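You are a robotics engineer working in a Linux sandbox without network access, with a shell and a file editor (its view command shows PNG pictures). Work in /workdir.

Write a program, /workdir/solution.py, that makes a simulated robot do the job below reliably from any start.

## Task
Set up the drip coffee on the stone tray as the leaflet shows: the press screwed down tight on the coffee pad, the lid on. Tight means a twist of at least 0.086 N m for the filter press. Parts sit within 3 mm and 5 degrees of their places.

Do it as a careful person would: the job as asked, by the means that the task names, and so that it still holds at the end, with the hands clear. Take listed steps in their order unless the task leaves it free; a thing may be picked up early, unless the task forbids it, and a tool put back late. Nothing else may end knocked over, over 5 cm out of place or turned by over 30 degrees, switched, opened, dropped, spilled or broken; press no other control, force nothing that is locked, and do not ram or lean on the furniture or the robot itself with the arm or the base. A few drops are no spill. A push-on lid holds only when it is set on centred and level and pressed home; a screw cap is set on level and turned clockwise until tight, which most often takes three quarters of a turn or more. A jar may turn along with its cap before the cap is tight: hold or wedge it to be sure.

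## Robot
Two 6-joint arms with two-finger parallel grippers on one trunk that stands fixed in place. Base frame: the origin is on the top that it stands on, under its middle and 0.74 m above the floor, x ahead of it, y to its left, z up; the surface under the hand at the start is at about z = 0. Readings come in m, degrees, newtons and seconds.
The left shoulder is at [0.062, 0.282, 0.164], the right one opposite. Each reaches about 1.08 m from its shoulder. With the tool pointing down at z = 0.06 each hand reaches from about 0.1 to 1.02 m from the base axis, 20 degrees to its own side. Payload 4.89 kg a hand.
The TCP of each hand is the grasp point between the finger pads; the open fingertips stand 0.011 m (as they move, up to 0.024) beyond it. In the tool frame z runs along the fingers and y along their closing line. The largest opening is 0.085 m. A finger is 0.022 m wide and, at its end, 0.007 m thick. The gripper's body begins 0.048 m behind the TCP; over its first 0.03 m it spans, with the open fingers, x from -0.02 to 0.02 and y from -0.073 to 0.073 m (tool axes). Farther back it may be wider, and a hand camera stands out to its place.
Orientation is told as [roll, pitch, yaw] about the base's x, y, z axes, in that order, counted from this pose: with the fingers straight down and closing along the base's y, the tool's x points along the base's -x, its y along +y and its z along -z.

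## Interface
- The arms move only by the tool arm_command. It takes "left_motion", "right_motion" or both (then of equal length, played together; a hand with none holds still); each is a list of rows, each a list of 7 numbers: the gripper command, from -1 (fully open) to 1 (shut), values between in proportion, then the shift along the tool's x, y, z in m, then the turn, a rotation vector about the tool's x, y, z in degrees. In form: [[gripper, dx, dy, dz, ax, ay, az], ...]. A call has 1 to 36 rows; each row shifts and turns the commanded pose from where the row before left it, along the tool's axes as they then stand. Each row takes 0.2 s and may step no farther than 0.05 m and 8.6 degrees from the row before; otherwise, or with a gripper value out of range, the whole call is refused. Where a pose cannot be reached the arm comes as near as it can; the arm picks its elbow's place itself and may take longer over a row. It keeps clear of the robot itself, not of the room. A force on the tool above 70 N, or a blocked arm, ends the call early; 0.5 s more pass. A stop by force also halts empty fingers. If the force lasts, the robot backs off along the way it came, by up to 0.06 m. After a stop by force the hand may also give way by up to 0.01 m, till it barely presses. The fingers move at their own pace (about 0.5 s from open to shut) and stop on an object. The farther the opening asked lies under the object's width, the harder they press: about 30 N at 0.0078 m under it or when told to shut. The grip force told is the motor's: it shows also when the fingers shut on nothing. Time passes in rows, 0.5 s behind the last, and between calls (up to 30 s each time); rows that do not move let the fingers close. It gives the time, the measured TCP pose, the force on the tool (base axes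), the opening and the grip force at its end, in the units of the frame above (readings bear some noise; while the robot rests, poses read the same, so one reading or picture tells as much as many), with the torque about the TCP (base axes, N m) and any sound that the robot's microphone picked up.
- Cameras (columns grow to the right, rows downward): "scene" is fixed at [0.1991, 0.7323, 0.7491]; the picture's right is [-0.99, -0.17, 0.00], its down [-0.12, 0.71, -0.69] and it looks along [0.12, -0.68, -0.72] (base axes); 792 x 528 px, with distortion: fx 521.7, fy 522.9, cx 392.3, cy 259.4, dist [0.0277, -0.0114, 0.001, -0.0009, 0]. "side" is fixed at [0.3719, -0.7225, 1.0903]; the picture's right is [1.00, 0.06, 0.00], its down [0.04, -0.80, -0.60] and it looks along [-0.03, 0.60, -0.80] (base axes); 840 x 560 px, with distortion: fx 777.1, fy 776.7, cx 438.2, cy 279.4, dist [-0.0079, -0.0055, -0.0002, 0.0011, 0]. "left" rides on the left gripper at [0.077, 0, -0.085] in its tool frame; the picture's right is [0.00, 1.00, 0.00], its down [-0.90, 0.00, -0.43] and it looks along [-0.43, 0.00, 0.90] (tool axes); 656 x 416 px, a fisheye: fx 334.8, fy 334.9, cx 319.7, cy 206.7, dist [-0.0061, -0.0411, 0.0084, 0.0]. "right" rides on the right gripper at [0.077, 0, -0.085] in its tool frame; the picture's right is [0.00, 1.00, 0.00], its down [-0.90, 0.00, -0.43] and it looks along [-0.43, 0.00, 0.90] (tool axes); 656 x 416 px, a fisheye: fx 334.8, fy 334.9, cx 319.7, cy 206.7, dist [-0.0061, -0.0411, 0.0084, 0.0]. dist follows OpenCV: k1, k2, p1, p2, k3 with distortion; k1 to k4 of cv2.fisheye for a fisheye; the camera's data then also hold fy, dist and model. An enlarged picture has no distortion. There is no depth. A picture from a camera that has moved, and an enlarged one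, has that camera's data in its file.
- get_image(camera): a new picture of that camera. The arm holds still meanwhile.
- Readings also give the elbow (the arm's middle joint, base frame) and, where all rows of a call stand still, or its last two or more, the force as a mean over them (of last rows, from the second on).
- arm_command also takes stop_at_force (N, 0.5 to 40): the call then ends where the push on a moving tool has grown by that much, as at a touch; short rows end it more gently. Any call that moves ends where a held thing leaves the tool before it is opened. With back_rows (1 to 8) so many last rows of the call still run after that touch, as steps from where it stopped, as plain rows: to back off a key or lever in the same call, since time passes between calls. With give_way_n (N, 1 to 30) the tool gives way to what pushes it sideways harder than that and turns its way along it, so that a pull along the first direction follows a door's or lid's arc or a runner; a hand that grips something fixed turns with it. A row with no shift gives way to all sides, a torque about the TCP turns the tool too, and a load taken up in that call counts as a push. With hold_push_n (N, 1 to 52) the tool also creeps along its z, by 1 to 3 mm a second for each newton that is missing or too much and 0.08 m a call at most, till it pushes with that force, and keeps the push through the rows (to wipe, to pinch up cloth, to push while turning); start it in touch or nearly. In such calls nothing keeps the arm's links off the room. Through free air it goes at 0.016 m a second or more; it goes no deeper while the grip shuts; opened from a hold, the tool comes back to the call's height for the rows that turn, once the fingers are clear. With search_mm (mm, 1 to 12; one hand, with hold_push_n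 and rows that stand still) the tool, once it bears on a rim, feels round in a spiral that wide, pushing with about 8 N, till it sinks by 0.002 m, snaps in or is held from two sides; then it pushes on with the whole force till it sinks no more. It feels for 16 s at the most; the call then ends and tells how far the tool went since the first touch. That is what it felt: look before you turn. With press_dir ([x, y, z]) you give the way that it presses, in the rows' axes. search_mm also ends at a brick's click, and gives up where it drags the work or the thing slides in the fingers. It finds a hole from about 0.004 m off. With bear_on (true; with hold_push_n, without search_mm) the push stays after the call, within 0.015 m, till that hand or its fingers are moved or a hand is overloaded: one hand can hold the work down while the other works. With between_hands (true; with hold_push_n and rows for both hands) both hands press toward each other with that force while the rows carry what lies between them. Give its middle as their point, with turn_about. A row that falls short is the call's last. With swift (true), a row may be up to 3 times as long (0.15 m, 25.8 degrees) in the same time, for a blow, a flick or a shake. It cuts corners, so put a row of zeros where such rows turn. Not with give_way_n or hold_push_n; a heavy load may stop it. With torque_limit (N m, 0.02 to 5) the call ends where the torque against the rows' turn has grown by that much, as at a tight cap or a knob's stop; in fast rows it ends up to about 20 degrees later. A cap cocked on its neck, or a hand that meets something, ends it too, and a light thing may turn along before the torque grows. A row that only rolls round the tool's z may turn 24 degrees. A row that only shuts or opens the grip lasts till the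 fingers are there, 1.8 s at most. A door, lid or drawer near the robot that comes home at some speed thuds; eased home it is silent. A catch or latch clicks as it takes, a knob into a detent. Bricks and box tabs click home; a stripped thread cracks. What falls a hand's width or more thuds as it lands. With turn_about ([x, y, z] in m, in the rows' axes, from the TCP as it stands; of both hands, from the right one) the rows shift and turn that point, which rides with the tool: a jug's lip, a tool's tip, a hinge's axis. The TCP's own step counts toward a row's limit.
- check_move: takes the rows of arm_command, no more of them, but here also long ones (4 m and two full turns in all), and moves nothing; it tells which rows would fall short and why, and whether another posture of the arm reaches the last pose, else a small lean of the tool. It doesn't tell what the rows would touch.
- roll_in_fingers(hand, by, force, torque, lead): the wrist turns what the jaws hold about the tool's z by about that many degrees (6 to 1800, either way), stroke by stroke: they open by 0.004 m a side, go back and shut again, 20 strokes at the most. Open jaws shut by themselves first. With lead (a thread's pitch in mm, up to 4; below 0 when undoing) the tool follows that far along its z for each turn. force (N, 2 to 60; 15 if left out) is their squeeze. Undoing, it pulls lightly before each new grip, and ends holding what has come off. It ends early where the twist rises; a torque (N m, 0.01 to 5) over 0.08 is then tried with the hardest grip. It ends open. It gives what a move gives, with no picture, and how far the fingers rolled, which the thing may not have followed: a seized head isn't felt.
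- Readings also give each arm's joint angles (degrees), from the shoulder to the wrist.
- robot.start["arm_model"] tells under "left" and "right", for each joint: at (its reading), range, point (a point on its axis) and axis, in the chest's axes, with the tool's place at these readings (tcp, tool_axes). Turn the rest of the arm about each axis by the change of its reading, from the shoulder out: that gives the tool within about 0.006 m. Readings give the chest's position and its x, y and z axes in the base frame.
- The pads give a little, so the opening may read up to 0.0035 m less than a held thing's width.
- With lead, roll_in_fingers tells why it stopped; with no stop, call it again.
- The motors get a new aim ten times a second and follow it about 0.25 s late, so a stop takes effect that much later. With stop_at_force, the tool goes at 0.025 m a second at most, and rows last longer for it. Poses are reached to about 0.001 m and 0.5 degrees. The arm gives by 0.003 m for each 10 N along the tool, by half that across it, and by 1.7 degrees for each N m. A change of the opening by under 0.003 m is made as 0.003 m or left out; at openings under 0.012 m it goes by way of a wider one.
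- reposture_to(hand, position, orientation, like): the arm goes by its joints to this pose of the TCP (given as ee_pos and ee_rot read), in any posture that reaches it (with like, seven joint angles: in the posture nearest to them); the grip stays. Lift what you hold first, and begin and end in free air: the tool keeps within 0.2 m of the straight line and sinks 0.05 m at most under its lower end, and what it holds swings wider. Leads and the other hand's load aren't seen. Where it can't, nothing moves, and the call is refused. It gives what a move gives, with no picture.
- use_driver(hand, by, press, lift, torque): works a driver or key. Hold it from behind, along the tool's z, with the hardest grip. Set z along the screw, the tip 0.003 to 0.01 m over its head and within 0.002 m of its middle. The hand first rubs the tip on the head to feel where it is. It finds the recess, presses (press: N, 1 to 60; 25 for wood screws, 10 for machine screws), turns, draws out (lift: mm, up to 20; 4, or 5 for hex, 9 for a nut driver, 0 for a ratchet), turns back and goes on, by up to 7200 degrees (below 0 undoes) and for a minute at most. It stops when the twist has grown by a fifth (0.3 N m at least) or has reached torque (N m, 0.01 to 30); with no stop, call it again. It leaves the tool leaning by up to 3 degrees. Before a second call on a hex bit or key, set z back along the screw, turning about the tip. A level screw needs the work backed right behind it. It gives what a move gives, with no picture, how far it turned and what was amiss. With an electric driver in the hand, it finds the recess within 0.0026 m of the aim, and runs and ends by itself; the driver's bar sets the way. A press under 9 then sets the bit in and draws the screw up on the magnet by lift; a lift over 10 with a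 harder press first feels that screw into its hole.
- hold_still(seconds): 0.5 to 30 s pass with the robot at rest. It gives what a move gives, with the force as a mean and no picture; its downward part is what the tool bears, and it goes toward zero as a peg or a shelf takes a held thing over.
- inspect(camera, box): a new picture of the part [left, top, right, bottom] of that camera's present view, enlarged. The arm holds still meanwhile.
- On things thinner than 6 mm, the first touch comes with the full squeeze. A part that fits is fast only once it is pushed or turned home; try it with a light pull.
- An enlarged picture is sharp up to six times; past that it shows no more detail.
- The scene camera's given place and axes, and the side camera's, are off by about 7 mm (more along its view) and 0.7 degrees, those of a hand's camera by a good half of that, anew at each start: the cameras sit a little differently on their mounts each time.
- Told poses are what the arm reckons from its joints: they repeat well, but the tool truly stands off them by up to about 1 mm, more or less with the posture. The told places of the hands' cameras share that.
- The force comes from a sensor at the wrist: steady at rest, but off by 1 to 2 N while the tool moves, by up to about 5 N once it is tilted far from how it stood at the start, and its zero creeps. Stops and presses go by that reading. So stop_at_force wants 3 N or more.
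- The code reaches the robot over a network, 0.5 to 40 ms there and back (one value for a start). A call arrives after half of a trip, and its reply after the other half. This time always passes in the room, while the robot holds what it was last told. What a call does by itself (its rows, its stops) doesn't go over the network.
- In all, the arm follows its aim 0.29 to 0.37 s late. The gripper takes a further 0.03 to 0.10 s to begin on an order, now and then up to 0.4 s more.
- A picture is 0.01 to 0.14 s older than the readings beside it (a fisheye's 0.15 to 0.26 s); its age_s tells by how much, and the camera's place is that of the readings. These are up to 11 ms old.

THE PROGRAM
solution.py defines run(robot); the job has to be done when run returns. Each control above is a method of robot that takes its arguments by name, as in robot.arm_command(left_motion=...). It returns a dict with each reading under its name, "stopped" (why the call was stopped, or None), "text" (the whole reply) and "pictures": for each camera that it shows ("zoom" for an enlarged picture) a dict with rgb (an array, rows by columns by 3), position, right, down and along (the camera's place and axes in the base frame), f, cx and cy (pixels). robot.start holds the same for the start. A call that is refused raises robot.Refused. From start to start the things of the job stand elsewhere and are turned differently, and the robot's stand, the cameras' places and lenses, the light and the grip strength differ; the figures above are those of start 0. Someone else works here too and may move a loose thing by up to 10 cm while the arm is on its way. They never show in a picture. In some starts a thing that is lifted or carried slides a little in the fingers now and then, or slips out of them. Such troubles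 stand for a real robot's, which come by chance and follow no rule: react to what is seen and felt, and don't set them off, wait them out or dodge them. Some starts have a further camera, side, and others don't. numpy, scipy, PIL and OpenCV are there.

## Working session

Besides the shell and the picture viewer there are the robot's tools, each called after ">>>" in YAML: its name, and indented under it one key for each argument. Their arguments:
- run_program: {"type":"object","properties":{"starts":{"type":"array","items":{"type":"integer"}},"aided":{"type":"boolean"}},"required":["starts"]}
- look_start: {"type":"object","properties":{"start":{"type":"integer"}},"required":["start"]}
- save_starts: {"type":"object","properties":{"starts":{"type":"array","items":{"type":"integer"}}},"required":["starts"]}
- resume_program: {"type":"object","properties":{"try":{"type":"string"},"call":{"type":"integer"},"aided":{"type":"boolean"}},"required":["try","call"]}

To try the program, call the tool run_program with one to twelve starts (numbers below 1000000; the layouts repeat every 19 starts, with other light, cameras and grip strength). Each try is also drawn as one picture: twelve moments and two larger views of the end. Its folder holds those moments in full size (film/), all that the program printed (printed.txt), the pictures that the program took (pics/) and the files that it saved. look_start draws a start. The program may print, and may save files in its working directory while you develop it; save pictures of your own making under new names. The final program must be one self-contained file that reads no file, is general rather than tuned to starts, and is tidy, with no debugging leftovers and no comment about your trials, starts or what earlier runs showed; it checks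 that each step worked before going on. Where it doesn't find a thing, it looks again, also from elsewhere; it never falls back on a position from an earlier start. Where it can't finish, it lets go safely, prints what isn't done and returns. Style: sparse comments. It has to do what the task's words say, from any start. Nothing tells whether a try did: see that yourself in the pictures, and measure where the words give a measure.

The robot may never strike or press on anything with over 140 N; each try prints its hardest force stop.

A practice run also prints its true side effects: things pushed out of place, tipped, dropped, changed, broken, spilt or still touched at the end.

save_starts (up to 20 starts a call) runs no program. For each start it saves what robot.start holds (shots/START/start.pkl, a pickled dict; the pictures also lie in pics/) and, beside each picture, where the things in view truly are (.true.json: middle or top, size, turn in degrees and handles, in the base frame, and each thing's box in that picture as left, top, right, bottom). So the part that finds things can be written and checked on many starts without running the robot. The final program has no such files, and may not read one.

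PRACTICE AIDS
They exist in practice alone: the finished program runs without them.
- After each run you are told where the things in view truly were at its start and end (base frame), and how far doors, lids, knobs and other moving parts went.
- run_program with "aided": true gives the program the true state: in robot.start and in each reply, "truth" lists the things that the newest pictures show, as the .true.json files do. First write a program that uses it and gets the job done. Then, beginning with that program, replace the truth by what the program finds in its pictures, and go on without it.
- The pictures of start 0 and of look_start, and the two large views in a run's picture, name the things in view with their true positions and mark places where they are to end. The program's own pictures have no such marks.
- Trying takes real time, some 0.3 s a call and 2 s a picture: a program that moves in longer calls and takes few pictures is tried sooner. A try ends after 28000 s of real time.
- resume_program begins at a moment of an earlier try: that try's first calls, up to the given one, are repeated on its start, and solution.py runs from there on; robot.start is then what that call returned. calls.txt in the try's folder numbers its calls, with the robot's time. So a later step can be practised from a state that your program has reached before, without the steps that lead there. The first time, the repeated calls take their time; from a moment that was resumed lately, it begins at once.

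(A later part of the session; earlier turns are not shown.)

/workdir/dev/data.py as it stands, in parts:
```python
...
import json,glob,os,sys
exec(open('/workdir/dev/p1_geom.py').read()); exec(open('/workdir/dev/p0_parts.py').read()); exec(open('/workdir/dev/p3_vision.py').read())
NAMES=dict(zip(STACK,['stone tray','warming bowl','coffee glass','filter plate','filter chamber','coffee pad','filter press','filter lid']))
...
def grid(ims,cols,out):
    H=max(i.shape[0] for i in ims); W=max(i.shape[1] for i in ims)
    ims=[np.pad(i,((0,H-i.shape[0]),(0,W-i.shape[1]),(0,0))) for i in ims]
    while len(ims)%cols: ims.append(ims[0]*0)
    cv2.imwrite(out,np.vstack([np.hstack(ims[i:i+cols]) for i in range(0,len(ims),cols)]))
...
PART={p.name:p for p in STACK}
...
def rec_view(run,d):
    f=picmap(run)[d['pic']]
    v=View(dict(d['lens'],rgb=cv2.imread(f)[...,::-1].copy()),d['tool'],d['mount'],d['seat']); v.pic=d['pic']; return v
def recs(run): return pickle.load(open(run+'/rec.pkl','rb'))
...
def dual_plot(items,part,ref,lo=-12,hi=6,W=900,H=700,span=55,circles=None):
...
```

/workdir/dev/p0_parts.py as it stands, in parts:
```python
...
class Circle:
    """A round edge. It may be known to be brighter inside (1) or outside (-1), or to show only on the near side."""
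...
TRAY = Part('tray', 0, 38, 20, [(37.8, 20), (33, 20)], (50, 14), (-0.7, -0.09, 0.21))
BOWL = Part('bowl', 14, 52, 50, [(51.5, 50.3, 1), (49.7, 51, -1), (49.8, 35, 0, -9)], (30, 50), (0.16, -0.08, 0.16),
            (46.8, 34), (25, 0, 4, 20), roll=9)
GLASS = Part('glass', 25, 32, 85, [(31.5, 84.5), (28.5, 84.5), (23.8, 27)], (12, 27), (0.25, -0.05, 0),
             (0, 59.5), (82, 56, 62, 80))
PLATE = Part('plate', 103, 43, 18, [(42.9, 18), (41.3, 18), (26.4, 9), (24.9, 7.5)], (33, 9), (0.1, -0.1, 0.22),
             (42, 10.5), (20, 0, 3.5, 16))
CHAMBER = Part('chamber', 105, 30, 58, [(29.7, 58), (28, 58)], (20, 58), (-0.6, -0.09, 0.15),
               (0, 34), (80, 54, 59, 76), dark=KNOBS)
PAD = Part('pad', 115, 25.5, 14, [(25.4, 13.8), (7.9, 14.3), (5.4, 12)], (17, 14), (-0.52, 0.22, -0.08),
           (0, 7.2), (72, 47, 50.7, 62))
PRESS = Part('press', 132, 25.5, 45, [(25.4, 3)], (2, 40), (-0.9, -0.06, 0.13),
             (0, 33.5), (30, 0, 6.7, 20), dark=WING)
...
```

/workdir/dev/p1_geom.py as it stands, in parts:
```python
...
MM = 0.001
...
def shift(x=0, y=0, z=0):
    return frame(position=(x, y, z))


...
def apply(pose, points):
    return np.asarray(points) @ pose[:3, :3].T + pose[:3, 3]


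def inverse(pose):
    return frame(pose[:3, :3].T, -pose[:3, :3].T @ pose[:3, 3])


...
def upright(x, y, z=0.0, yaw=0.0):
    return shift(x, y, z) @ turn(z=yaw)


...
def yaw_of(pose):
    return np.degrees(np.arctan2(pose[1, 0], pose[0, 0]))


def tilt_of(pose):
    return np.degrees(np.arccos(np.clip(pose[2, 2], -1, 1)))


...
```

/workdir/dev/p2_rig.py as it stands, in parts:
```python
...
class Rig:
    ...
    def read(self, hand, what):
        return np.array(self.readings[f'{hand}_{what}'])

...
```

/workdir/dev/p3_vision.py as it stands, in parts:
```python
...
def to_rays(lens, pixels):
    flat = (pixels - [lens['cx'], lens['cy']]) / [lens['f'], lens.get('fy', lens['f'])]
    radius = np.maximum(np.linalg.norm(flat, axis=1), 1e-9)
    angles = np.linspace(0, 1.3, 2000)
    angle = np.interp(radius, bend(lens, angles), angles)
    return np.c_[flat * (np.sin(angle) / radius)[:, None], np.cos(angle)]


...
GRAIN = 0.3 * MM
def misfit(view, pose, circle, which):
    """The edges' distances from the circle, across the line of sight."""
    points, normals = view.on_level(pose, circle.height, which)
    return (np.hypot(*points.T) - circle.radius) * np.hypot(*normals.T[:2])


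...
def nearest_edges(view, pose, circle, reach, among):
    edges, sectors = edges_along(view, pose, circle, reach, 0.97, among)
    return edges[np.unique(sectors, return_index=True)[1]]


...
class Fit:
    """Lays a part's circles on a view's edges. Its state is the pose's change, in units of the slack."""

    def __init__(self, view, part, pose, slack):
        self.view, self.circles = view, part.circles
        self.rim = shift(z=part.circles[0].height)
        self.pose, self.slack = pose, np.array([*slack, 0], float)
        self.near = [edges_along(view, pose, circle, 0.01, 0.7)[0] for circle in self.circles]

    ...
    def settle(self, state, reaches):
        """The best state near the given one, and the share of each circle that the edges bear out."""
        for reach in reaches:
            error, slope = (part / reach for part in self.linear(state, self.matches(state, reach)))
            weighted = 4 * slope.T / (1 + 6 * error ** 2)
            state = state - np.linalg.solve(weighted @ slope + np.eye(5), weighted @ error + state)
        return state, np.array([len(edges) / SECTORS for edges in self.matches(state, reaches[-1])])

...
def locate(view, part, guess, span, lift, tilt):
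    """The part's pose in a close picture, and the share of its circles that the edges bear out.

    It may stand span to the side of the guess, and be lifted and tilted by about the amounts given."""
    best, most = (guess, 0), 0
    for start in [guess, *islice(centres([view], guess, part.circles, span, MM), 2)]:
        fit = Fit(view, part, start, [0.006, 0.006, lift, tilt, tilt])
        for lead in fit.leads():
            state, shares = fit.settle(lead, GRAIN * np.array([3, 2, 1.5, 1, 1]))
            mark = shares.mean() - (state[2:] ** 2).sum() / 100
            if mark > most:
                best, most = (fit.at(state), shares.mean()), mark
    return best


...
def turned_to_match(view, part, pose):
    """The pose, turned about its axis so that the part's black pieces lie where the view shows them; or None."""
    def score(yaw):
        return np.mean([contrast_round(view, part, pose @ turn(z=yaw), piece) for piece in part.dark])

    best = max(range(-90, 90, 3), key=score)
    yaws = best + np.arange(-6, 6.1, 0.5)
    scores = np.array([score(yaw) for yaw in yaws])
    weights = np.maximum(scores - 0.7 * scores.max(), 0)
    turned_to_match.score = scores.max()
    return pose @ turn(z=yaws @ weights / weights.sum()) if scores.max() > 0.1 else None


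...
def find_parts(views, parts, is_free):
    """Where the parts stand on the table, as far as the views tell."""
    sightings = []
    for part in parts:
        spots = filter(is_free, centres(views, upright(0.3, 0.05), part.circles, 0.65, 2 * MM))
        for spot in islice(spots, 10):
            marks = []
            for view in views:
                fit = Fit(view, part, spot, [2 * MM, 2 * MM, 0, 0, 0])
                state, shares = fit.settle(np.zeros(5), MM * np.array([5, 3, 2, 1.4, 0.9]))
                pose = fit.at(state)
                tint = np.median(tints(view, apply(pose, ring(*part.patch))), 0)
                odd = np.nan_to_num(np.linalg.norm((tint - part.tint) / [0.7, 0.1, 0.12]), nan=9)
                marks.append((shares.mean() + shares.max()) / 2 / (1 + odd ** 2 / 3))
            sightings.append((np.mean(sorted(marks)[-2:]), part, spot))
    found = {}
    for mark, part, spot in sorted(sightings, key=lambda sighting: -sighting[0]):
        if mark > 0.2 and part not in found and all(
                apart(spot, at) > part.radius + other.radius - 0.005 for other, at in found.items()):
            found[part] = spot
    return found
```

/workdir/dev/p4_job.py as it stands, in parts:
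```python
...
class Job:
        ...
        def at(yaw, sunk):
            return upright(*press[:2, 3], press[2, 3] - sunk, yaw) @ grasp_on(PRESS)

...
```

View /workdir/v/a.png

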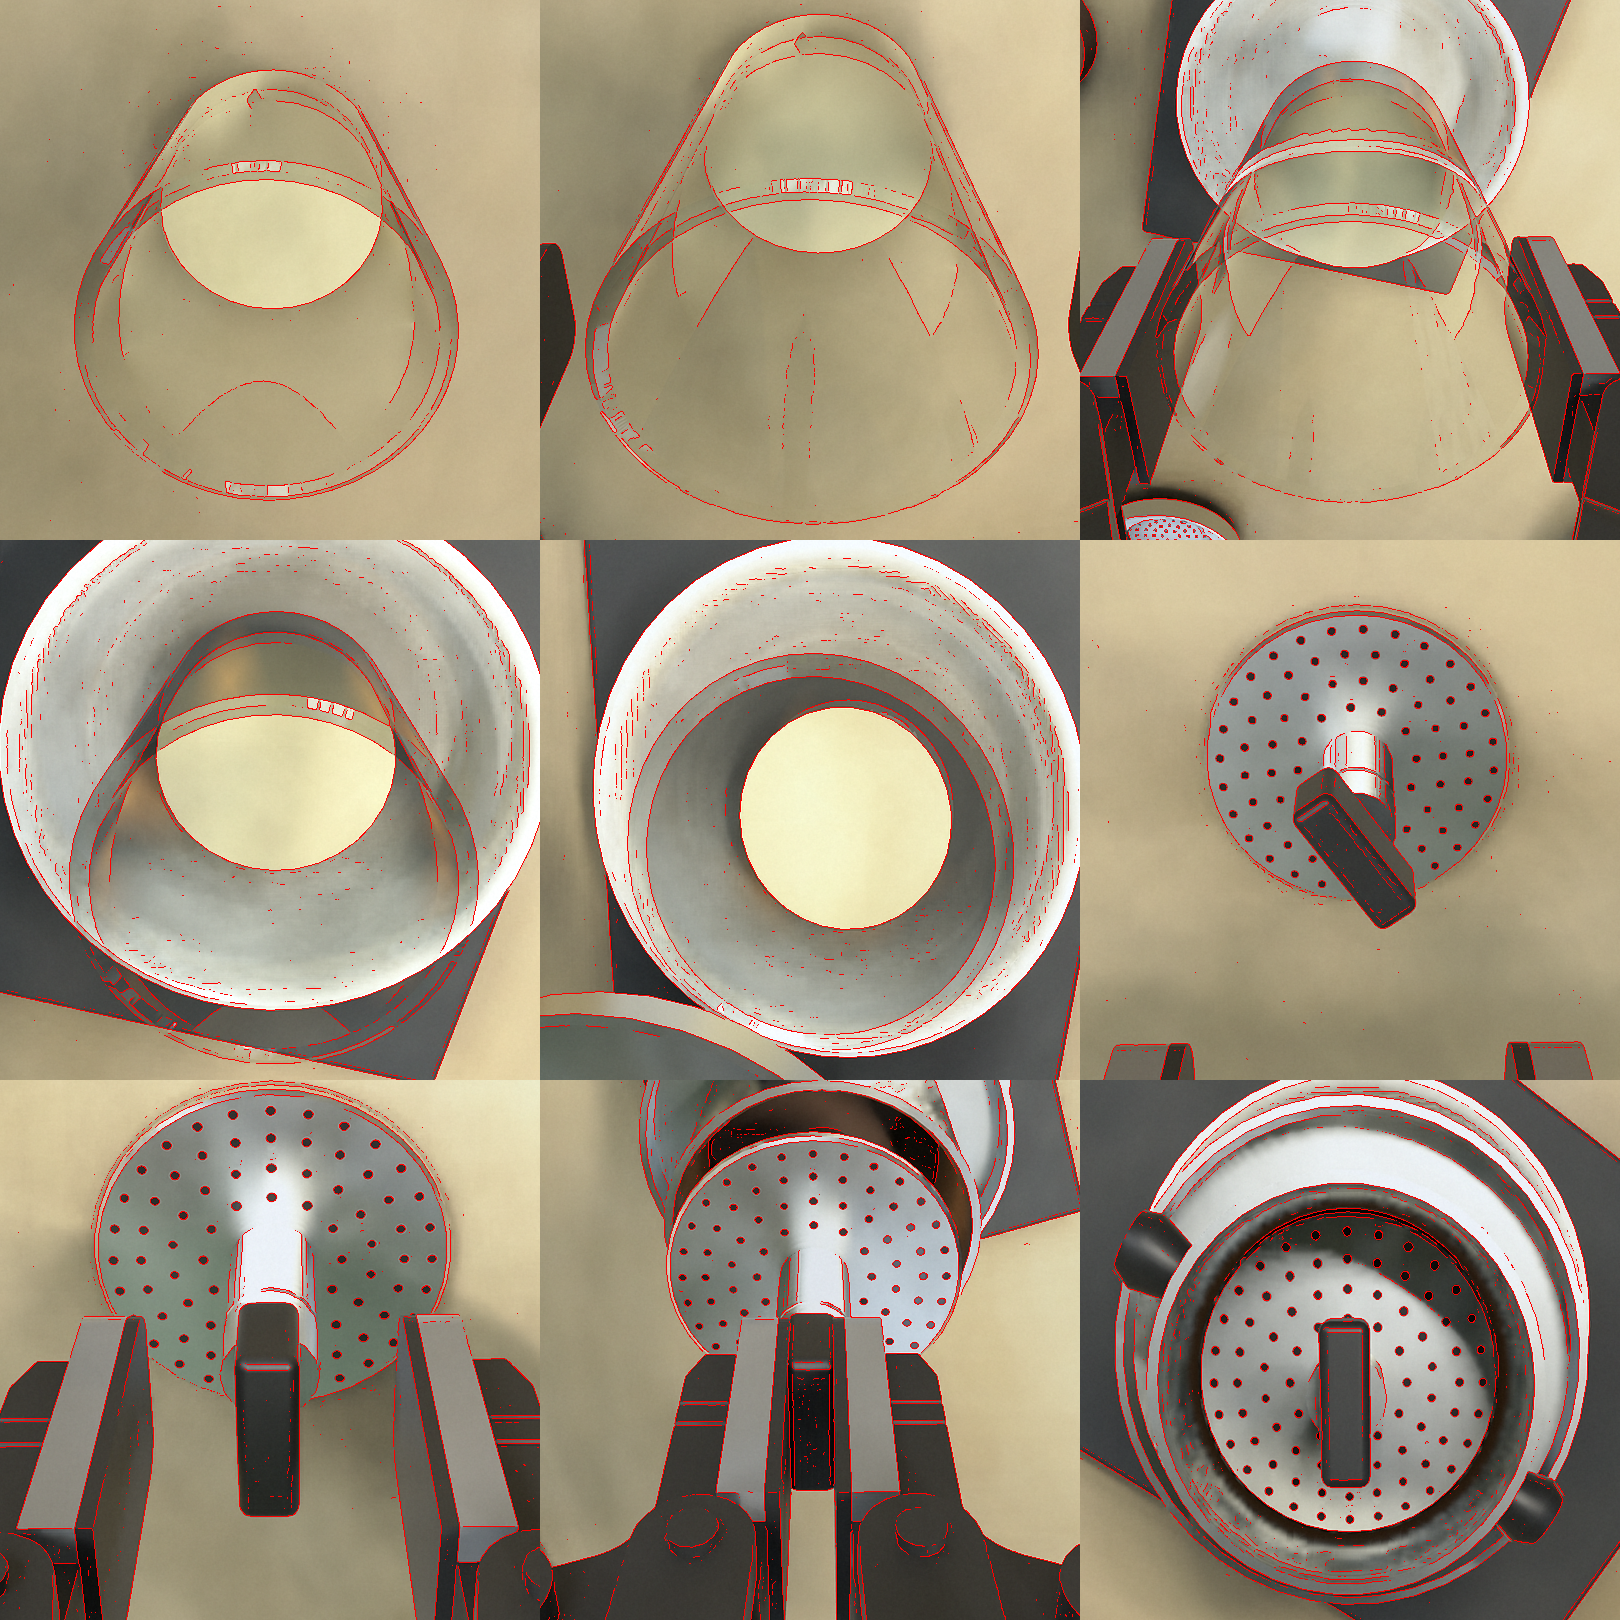

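```bash
cd /workdir && cat >> dev/data.py <<'P'
def standing(part,runs,kinds=('approach','pick_up','look_down','set_down'),limit=40):
    out=[]
    for run in runs:
        for r in recs(run):
            if r.get('part')==part.name and r['kind'] in kinds and r['pose'] is not None:
                t=r['truth'].get(NAMES[part])
                if t and t['tilt']==0 and len(out)<limit:
                    p=apply(r['pose'],[0,0,part.circles[0].height])
                    out.append([rec_view(run,r['view']),upright(p[0],p[1],t['foot_top_z'][0],yaw_of(r['pose']))])
    return out
def refit_xy(items,part,reaches=(4,3,2,1.5,1,1)):
    for it in items:
        f=Fit(it[0],part,it[1],[0.005,0.005,0,0,0]); st,sh=f.settle(np.zeros(5),GRAIN*np.array(reaches)); it[1]=f.at(st)
def tune(items,part,rounds=4,fix=()):
    for reach in [0.6e-3,0.45e-3]+[0.3e-3]*rounds:
        ch=[[nearest_edges(v,p,c,reach,None) for c in part.circles] for v,p in items]
        x0=np.r_[[(c.radius,c.height) for c in part.circles]].ravel()*1000; n=len(x0)
        def res(x):
            for i,c in enumerate(part.circles): c.radius,c.height=x[2*i]*MM,x[2*i+1]*MM
            e=[misfit(v,p@shift(*x[n+2*k:n+2*k+2]*MM),c,w)/MM for k,((v,p),ws) in enumerate(zip(items,ch)) for c,w in zip(part.circles,ws)]
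            return np.concatenate(e+[(x[:n]-x0)*[30 if i in fix else 0.1 for i in range(n)],x[n:]*0.05])
        s=least_squares(res,np.r_[x0,np.zeros(2*len(items))],loss='cauchy',f_scale=0.12,max_nfev=12); res(s.x)
        for k,it in enumerate(items): it[1]=it[1]@shift(*s.x[n+2*k:n+2*k+2]*MM)
    print(part.name,len(items),'views',[(round(c.radius*1000,2),round(c.height*1000,2),round(float(np.mean([len(w[i]) for w in ch]))/72,2)) for i,c in enumerate(part.circles)],'rms %.3f'%np.sqrt(np.mean(s.fun**2)))
P
cat > /tmp/t7.py <<'P'
exec(open('/workdir/dev/data.py').read())
runs=['/workdir/runs/015_start18','/workdir/runs/015_start3']
g=standing(GLASS,runs,limit=24); refit_xy(g,GLASS); tune(g,GLASS)
p=standing(PRESS,runs); refit_xy(p,PRESS)
grid([dual_plot(g,GLASS,(31.5,85),-7,3,H=500),dual_plot(g,GLASS,(23.8,27),-5,18,H=500),dual_plot(p,PRESS,(25.4,3),-4,3,H=500),dual_plot(p,PRESS,(6,20),-12,12,H=500)],2,'v/a.png')
P
python3 /tmp/t7.py
```

```text
glass 24 views [(np.float64(31.43), np.float64(83.6), 0.95), (np.float64(28.4), np.float64(83.54), 0.83), (np.float64(24.32), np.float64(21.65), 0.94)] rms 0.048
```

View /workdir/v/a.png

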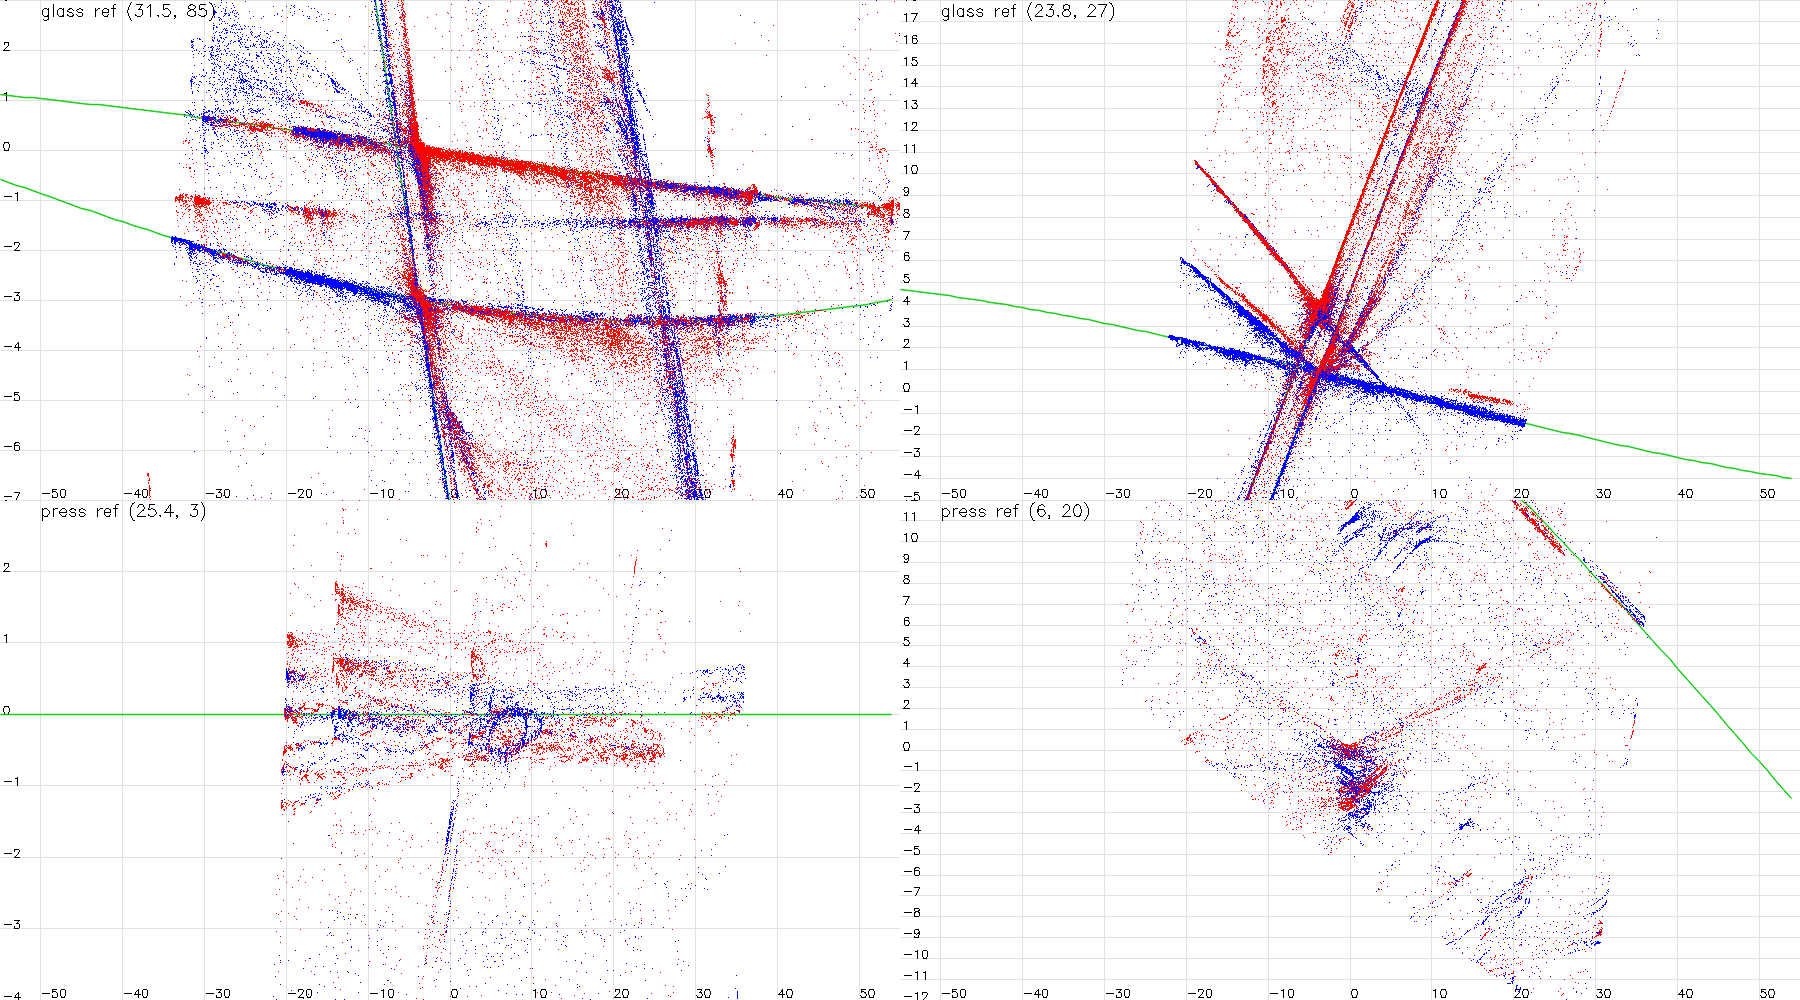

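```bash
cd /workdir && cat > /tmp/t7.py <<'P'
exec(open('/workdir/dev/data.py').read())
runs=['/workdir/runs/015_start18','/workdir/runs/015_start3']
p=standing(PRESS,runs); refit_xy(p,PRESS)
v,pose=[it for it in p if it[0].pic==517][0]
g=cv2.GaussianBlur(v.image.mean(2),(0,0),1); bh=cv2.morphologyEx(g,cv2.MORPH_BLACKHAT,np.ones((15,15)))
n,l,st,c=cv2.connectedComponentsWithStats((bh>25).astype(np.uint8)); c=c[(st[:,4]>20)&(st[:,4]<130)]
cam=inverse(pose)@v.camera; r=to_rays(v.lens,c)@cam[:3,:3].T; P=(cam[:3,3]+r*((0.003-cam[2,3])/r[:,2])[:,None])*1000
R=np.hypot(P[:,0],P[:,1]); print(np.sort(R[R<25]).round(1))
P
python3 /tmp/t7.py
```

```text
[ 9.8  9.8  9.8  9.8 10.  10.2 10.2 10.2 10.3 10.3 14.3 14.3 14.3 14.3 14.4 14.4 14.4 14.5 14.5 14.5 14.6 14.7 14.7 14.7 14.7 14.7 14.7 18.7 18.8 18.8 18.8
 18.8 18.9 18.9 18.9 18.9 18.9 18.9 19.  19.  19.1 19.1 19.1 19.2 19.2 19.2 19.2 19.2 19.2 19.2 19.3 22.7 22.8 22.8 22.8 22.8 22.8 22.9 22.9 22.9 22.9 22.9
 23.  23.  23.  23.  23.1 23.1 23.1 23.1 23.2 23.2 23.2 23.2 23.2 23.2 23.2 23.3 23.3]
```

```bash
cd /workdir && cat > /tmp/t7.py <<'P'
exec(open('/workdir/dev/data.py').read())
runs=['/workdir/runs/015_start18','/workdir/runs/015_start3']
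p=standing(PRESS,runs); refit_xy(p,PRESS)
PRESS.circles=[Circle(R+s*0.75,3,-s) for R in(23,19,14.5) for s in(1,-1)]
refit_xy(p,PRESS,(3,2,2,1.5,1,1)); tune(p,PRESS)
ims=[dual_plot(p,PRESS,(25.4,3),-13,3,H=500)]
for part,ref,lo,hi in((BOWL,(51.5,50),-5,6),(PLATE,(42.9,18),-21,6),(CHAMBER,(29.7,58),-6,16),(PAD,(25.4,14),-22,6),(TRAY,(37.8,20),-7,4)):
    it=standing(part,runs+['/workdir/runs/014_start19'],limit=20); refit_xy(it,part); tune(it,part); ims.append(dual_plot(it,part,ref,lo,hi,H=500))
grid(ims,2,'v/a.png')
P
python3 /tmp/t7.py | sed 's/np.float64//g;s/(\([-0-9.]*\))/\1/g'
```

```text
press 9 views [(23.61, 2.97, 0.39), (22.36, 2.92, 0.37), (19.61, 2.97, 0.33), (18.34, 2.92, 0.34), (15.1, 2.99, 0.25), (13.86, 2.92, 0.24)] rms 0.036
bowl 19 views [(51.87, 49.83, 0.88), (50.0, 50.97, 0.42), (50.43, 35.62, 0.09)] rms 0.045
plate 10 views [(42.88, 17.75, 0.88), (41.29, 17.74, 0.84), (26.35, 8.79, 0.9), (24.88, 7.24, 0.87)] rms 0.031
chamber 13 views [(29.8, 57.55, 0.93), (28.12, 57.49, 1.0)] rms 0.030
pad 3 views [(25.34, 13.51, 0.99), (7.92, 14.13, 0.95), (5.42, 11.62, 0.93)] rms 0.017
tray 3 views [(37.54, 20.56, 1.0), (32.7, 21.39, 0.94)] rms 0.017
```

View /workdir/v/a.png

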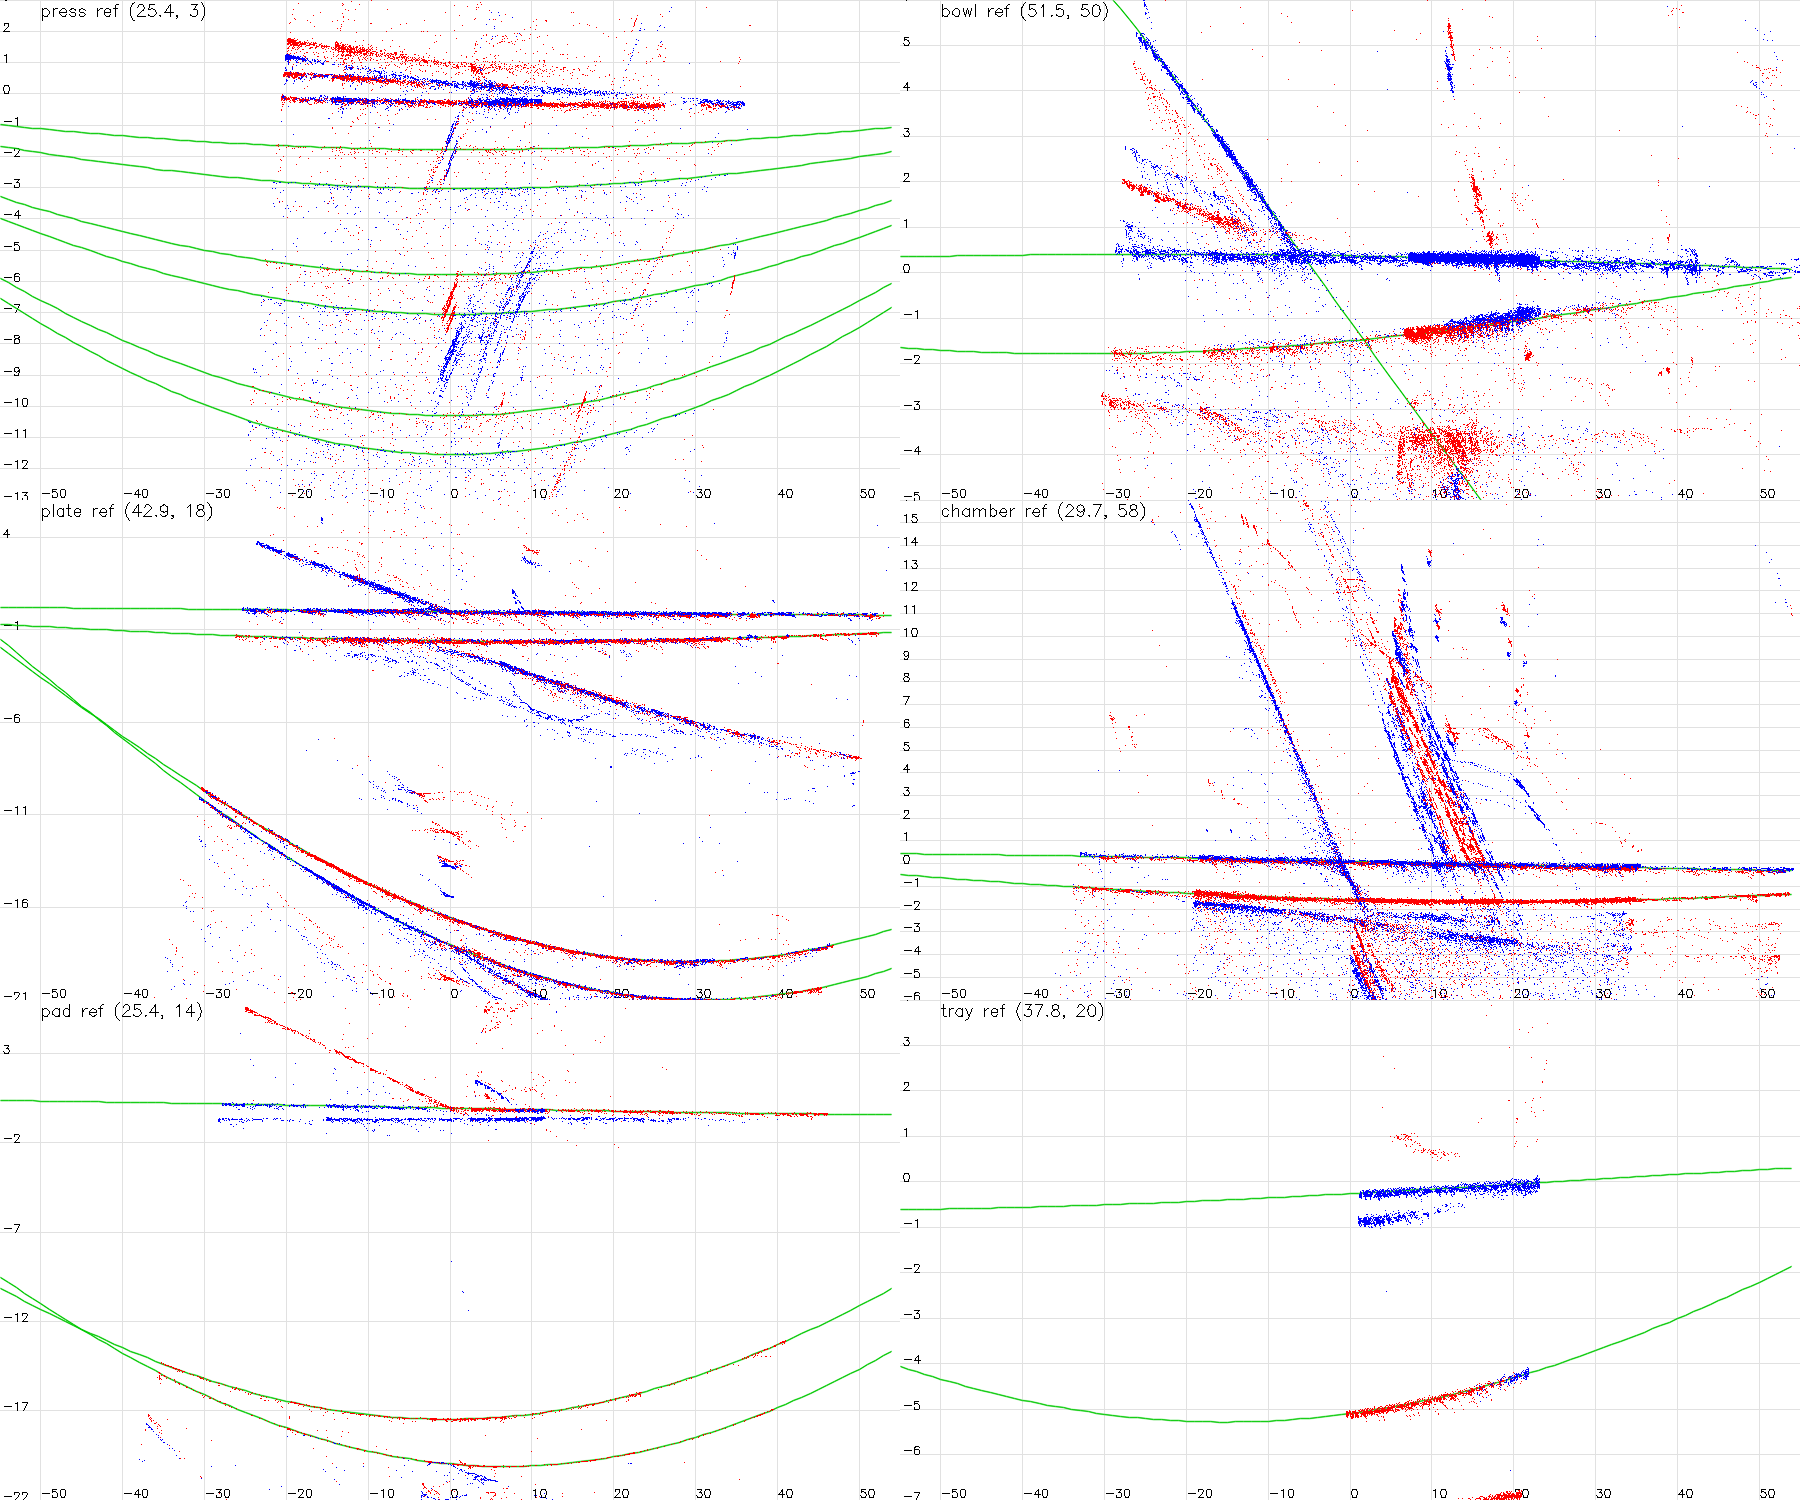

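```bash
cd /workdir && cat > dev/p0_parts.py <<'E'
# ---------------------------------------------------------------- the parts, in millimetres

class Circle:
    """A round edge. It may be known to be brighter inside (1) or outside (-1), or to show only on the near side."""

    def __init__(self, radius, height, bright=0, near=90):
        self.radius, self.height, self.bright = radius * MM, height * MM, bright
        self.rise = np.sin(np.radians(near))


@dataclass(eq=False)
class Part:
    name: str
    seat: float  # height of its foot in the finished stack
    radius: float
    height: float
    rims: list  # the round edges that show from afar
    details: list  # those that show only from close by
    patch: tuple  # radius and height at which its colour is read
    tint: tuple  # brightness, redness and blueness there, against the table's
    pinch: tuple = (0, 0)  # the fingertips' distance from the axis, and their height
    jaws: tuple = (0, 0, 0, 0)  # opening: coming, asked for, holding, letting go
    roll: float = 0
    dark: tuple = ()  # corners of the black pieces that show how it is turned

    def __post_init__(self):
        for field in ('seat', 'radius', 'height', 'patch', 'pinch', 'jaws', 'dark'):
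            setattr(self, field, np.multiply(getattr(self, field), MM))
        self.rims = [Circle(*circle) for circle in self.rims]
        self.circles = self.rims + [Circle(*circle) for circle in self.details]


KNOBS = [[(end * x, radius * np.cos(angle), 38 + radius * np.sin(angle))
          for x, radius in ((30, 4), (38.5, 6.5), (40, 5)) for angle in np.arange(0, 6.2, np.pi / 6)]
         for end in (1, -1)]
WING = [list(product((11.3, -11.3), (3.2, -3.2), (34.5, 44.6)))]
HOLES = [(radius + side * 0.63, 2.95, -side) for radius in (23, 19, 14.5) for side in (1, -1)]

TRAY = Part('tray', 0, 38, 20, [(37.8, 20), (33, 20)], [], (50, 14), (-0.7, -0.09, 0.21))
BOWL = Part('bowl', 14, 52, 50, [(51.85, 49.8, 1)], [(50, 51, -1), (50.4, 35.6, 0, -9)],
            (30, 50), (0.16, -0.08, 0.16), (46.8, 34), (25, 0, 4, 20), roll=9)
GLASS = Part('glass', 25, 32, 85, [(31.45, 83.6), (28.4, 83.55), (24.3, 21.65, 1)], [(25.9, 0.8, -1, -6)],
             (12, 22), (0.25, -0.05, 0), (0, 59.5), (82, 53, 62, 80))
PLATE = Part('plate', 103, 43, 18, [(42.9, 17.75), (41.3, 17.75), (26.35, 8.8), (24.9, 7.25)], [(42.9, 8.9, 0, -4)],
             (33, 9), (0.1, -0.1, 0.22), (42, 11), (20, 0, 4, 14))
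CHAMBER = Part('chamber', 105, 30, 58, [(29.8, 57.55), (28.1, 57.5)], [(28.5, 7.3, 0, -4)],
               (20, 58), (-0.6, -0.09, 0.15), (0, 34), (80, 50, 59, 76), dark=KNOBS)
PAD = Part('pad', 115, 25.5, 14, [(25.35, 13.5), (7.9, 14.1), (5.4, 11.6)], [(25.35, 0.9, 0, -4)],
           (17, 14), (-0.52, 0.22, -0.08), (0, 7.2), (72, 47, 50.7, 62))
PRESS = Part('press', 132, 25.5, 45, [(25.15, 2.85)], HOLES,
             (2, 40), (-0.9, -0.06, 0.13), (0, 33.5), (30, 0, 6.8, 20), dark=WING)
LID = Part('lid', 157, 31, 37, [(30.8, 8.2), (26.3, 9.5), (17.4, 22.5), (8.9, 35.2)], [],
           (3, 35), (-0.7, -0.09, 0.2), (0, 26), (40, 0, 17.5, 34))
STACK = [TRAY, BOWL, GLASS, PLATE, CHAMBER, PAD, PRESS, LID]
TRAY_SIZE = np.array([0.19, 0.136, 0.014])
LEAFLET_SIZE = np.array([0.193, 0.42, 0.265])
E
python3 - <<'P'
s=open('dev/p3_vision.py').read()
s=s.replace('''    def __init__(self, view, part, pose, slack):
        self.view, self.circles = view, part.circles
        self.rim = shift(z=part.circles[0].height)''','''    def __init__(self, view, circles, pose, slack):
        self.view, self.circles = view, circles
        self.rim = shift(z=circles[0].height)''')
s=s.replace("Fit(view, part, start,","Fit(view, part.circles, start,").replace("Fit(view, part, spot,","Fit(view, part.rims, spot,").replace("upright(0.3, 0.05), part.circles, 0.65","upright(0.3, 0.05), part.rims, 0.65")
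s=s.replace("    turned_to_match.score = scores.max()\n","")
open('dev/p3_vision.py','w').write(s)
s=open('dev/data.py').read()
s=s.replace("Fit(it[0],part,","Fit(it[0],part.circles,")
open('dev/data.py','w').write(s)
P
cat > dev/refit.py <<'P'
exec(open('/workdir/dev/data.py').read())
# refit.py runs... : refit all recorded looks, compare with truth
import collections
PRI=dict(approach=(.016,.002,2),pick_up=(.006,.002,2),set_down=(.012,.002,2),check_load=(.012,.006,6),look_down=(.012,.004,4))
res=collections.defaultdict(list)
for run in [g for a in sys.argv[1:] for g in sorted(glob.glob(f'/workdir/runs/{a}*'))]:
    for r in recs(run):
        if 'view' not in r or r['pose'] is None: continue
        part=PART[r['part']]; t=r['truth'].get(NAMES[part])
        if not t: continue
        v=rec_view(run,r['view']); p,m=locate(v,part,r['guess'],*PRI.get(r['kind'],(.012,.004,4)))
        e=(apply(p,[0,0,t['size'][2]/2])-t['centre'])*1000
        res[part.name,r['kind']].append([*e,tilt_of(p)-t['tilt'],m])
for k in sorted(res):
    a=np.array(res[k]); print('%-8s %-10s n%2d'%(*k,len(a)),'mean',a[:,:4].mean(0).round(1),'sd',a[:,:4].std(0).round(1),'share %.2f..%.2f'%(a[:,4].min(),a[:,4].max()))
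P
time python3 dev/refit.py 015
```

```text
bowl     approach   n 2 mean [ 0.5 -0.8  0.   0.2] sd [0.4 1.1 0.  0.1] share 0.47..0.53
bowl     check_load n 4 mean [ 0.3 -0.1  0.1  0.2] sd [0.8 1.1 0.3 0.1] share 0.38..0.46
bowl     look_down  n 2 mean [ 0.1  0.1 -0.   0.2] sd [0.6 0.7 0.2 0.1] share 0.44..0.46
bowl     pick_up    n 2 mean [ 0.5 -0.7  0.1  0.1] sd [0.6 1.3 0.  0. ] share 0.46..0.51
bowl     set_down   n11 mean [0.3 0.2 0.1 0.2] sd [0.5 0.8 0.1 0.1] share 0.41..0.46
chamber  approach   n 6 mean [0.  0.6 0.2 0.3] sd [0.2 1.  0.1 0.1] share 0.75..0.79
chamber  check_load n 2 mean [-0.2 -1.1 -0.2  0.3] sd [0.4 0.1 0.3 0. ] share 0.73..0.74
chamber  look_down  n 1 mean [-0.3 -1.   0.1  0.4] sd [0. 0. 0. 0.] share 0.72..0.72
chamber  pick_up    n 2 mean [0.1 0.6 0.1 0.2] sd [0.1 0.9 0.1 0. ] share 0.75..0.79
chamber  set_down   n 4 mean [-0.1 -1.1  0.1  0.3] sd [0.3 0.3 0.1 0.1] share 0.58..0.60
glass    approach   n11 mean [ 0.   0.3 -0.5  0.1] sd [0.5 1.  0.1 0. ] share 0.67..0.77
glass    check_load n22 mean [ 0.1  0.1 -0.1  0.1] sd [0.6 1.  0.4 0.3] share 0.53..0.66
glass    look_down  n11 mean [-0.1  0.3 -0.5  0.1] sd [0.5 1.  0.1 0. ] share 0.75..0.77
glass    pick_up    n11 mean [ 0.1  0.2 -0.5  0.2] sd [0.6 0.8 0.1 0. ] share 0.61..0.75
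glass    set_down   n 3 mean [ 0.3  0.6 -0.6  0.1] sd [0.4 1.  0.1 0. ] share 0.72..0.75
pad      approach   n 1 mean [-0.5 -1.4  0.1  0.1] sd [0. 0. 0. 0.] share 0.81..0.81
pad      check_load n 2 mean [-0.3 -0.5 -0.1 -0.2] sd [0.1 0.1 0.3 0.5] share 0.83..0.83
pad      look_down  n 1 mean [-0.4 -1.1 -0.3  0.2] sd [0. 0. 0. 0.] share 0.71..0.71
pad      pick_up    n 1 mean [-0.5 -1.1  0.1  0.2] sd [0. 0. 0. 0.] share 0.82..0.82
plate    approach   n 3 mean [ 0.  -0.1 -0.1  0.1] sd [0.7 0.8 0.1 0. ] share 0.80..0.86
plate    check_load n 6 mean [ 0.1  0.2 -0.3  0. ] sd [0.8 0.8 0.3 0.3] share 0.66..0.69
plate    look_down  n 3 mean [ 0.3  0.3 -0.1  0.1] sd [0.2 1.1 0.1 0. ] share 0.78..0.80
plate    pick_up    n 3 mean [ 0.3 -0.  -0.1  0.1] sd [0.9 0.9 0.  0. ] share 0.63..0.66
plate    set_down   n 1 mean [ 0.2 -1.  -0.1  0.4] sd [0. 0. 0. 0.] share 0.73..0.73
press    approach   n 4 mean [-0.4 -0.9 -0.7  0.2] sd [0.1 0.3 0.2 0. ] share 0.39..0.46
press    check_load n14 mean [-1.2 -1.5  0.8  0.8] sd [2.2 2.3 2.8 1.5] share 0.24..0.35
press    look_down  n 2 mean [-0.4 -1.  -0.4  0.5] sd [0.3 0.4 0.2 0.4] share 0.43..0.44
press    pick_up    n 3 mean [-0.3 -0.6 -0.7  0.1] sd [0.1 0.1 0.1 0. ] share 0.36..0.46
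tray     set_down   n 2 mean [ 0.2 -0.  -0.3  0.5] sd [0.7 0.7 0.  0.1] share 0.98..0.99
real	0m43.893s
user	1m17.881s
sys	0m1.965s
```

```bash
cd /workdir && cat > /tmp/t8.py <<'P'
exec(open('/workdir/dev/data.py').read())
run='/workdir/runs/015_start18'; rng=np.random.default_rng(1)
for r in recs(run):
    if r.get('part')=='press' and r['kind']=='check_load':
        t=r['truth'][NAMES[PRESS]]; v=rec_view(run,r['view']); p,m=locate(v,PRESS,r['guess'],.012,.006,6)
        E=lambda p:((apply(p,[0,0,0.0225])-t['centre'])*1000).round(1)
        f=Fit(v,PRESS.circles,shift(*t['centre'])@shift(-.0004,-.001,-0.0225),[.006,.006,.006,6,6]); best=(0,)
        for k in range(40):
            st,sh=f.settle(rng.normal(0,0.12,5),GRAIN*np.array([3,2,1.5,1,1]))
            if sh.mean()>best[0]: best=sh.mean(),f.at(st),sh
        print(v.pic,t['tilt'],E(p),'%.1f %.2f'%(tilt_of(p),m),'| best',E(best[1]),'%.1f %.2f'%(tilt_of(best[1]),best[0]),best[2].round(2))
P
python3 /tmp/t8.py
```

```text
403 0 [-0.2  0.  -0.1] 0.2 0.33 | best [-0.2 -0.2  0.9] 1.5 0.32 [0.71 0.29 0.31 0.25 0.29 0.21 0.19]
412 1 [-0.2 -0.4 -0.4] 1.0 0.32 | best [-0.3 -0.4 -0.4] 1.5 0.32 [0.74 0.31 0.32 0.25 0.25 0.18 0.18]
415 1 [-0.2 -0.8  0.2] 0.8 0.32 | best [ 0.1 -1.1  0.7] 1.1 0.33 [0.74 0.31 0.33 0.28 0.28 0.19 0.21]
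420 0 [-0.8 -1.2 -0.7] 0.1 0.32 | best [-0.8 -1.2 -0.7] 0.1 0.32 [0.72 0.31 0.32 0.25 0.25 0.18 0.18]
423 1 [-0.3 -0.1 -0.4] 0.9 0.35 | best [-0.4 -0.1 -0.4] 0.9 0.34 [0.72 0.29 0.29 0.28 0.28 0.25 0.24]
431 1 [-0.6 -1.   0.2] 1.1 0.32 | best [-0.6 -1.1  0.9] 2.1 0.32 [0.69 0.35 0.32 0.25 0.25 0.18 0.18]
453 0 [-1.2 -0.3  2.6] 3.0 0.28 | best [ 0.1 -0.2 -0.1] 0.1 0.37 [0.71 0.32 0.33 0.39 0.36 0.25 0.26]
461 0 [-1.5 -1.3  2.1] 2.6 0.27 | best [-0.4 -0.9 -0.6] 0.5 0.32 [0.74 0.31 0.36 0.25 0.25 0.17 0.18]
464 2 [-0.6 -0.6 -0.9] 1.9 0.32 | best [-0.7 -0.6 -0.9] 1.9 0.32 [0.71 0.32 0.33 0.25 0.25 0.18 0.18]
469 2 [-1.6 -3.6 -1.1] 7.1 0.24 | best [-0.7 -0.4 -0.7] 1.8 0.31 [0.69 0.32 0.31 0.25 0.25 0.18 0.18]
472 2 [-8.8 -9.  10. ] 2.6 0.27 | best [-0.  -1.2 -0.1] 2.1 0.31 [0.69 0.32 0.31 0.25 0.25 0.18 0.18]
478 2 [-0.5 -0.8 -0.1] 1.8 0.33 | best [-0.5 -0.8 -0.2] 1.8 0.36 [0.72 0.31 0.31 0.33 0.35 0.25 0.22]
500 0 [ 0.4 -0.5 -0.6] 0.2 0.35 | best [ 0.4 -0.5 -0.6] 0.2 0.31 [0.68 0.33 0.31 0.25 0.26 0.18 0.18]
508 1 [ 0.2 -1.1 -0.1] 1.1 0.34 | best [ 0.2 -1.  -0.1] 0.7 0.33 [0.72 0.29 0.31 0.28 0.28 0.22 0.19]
```

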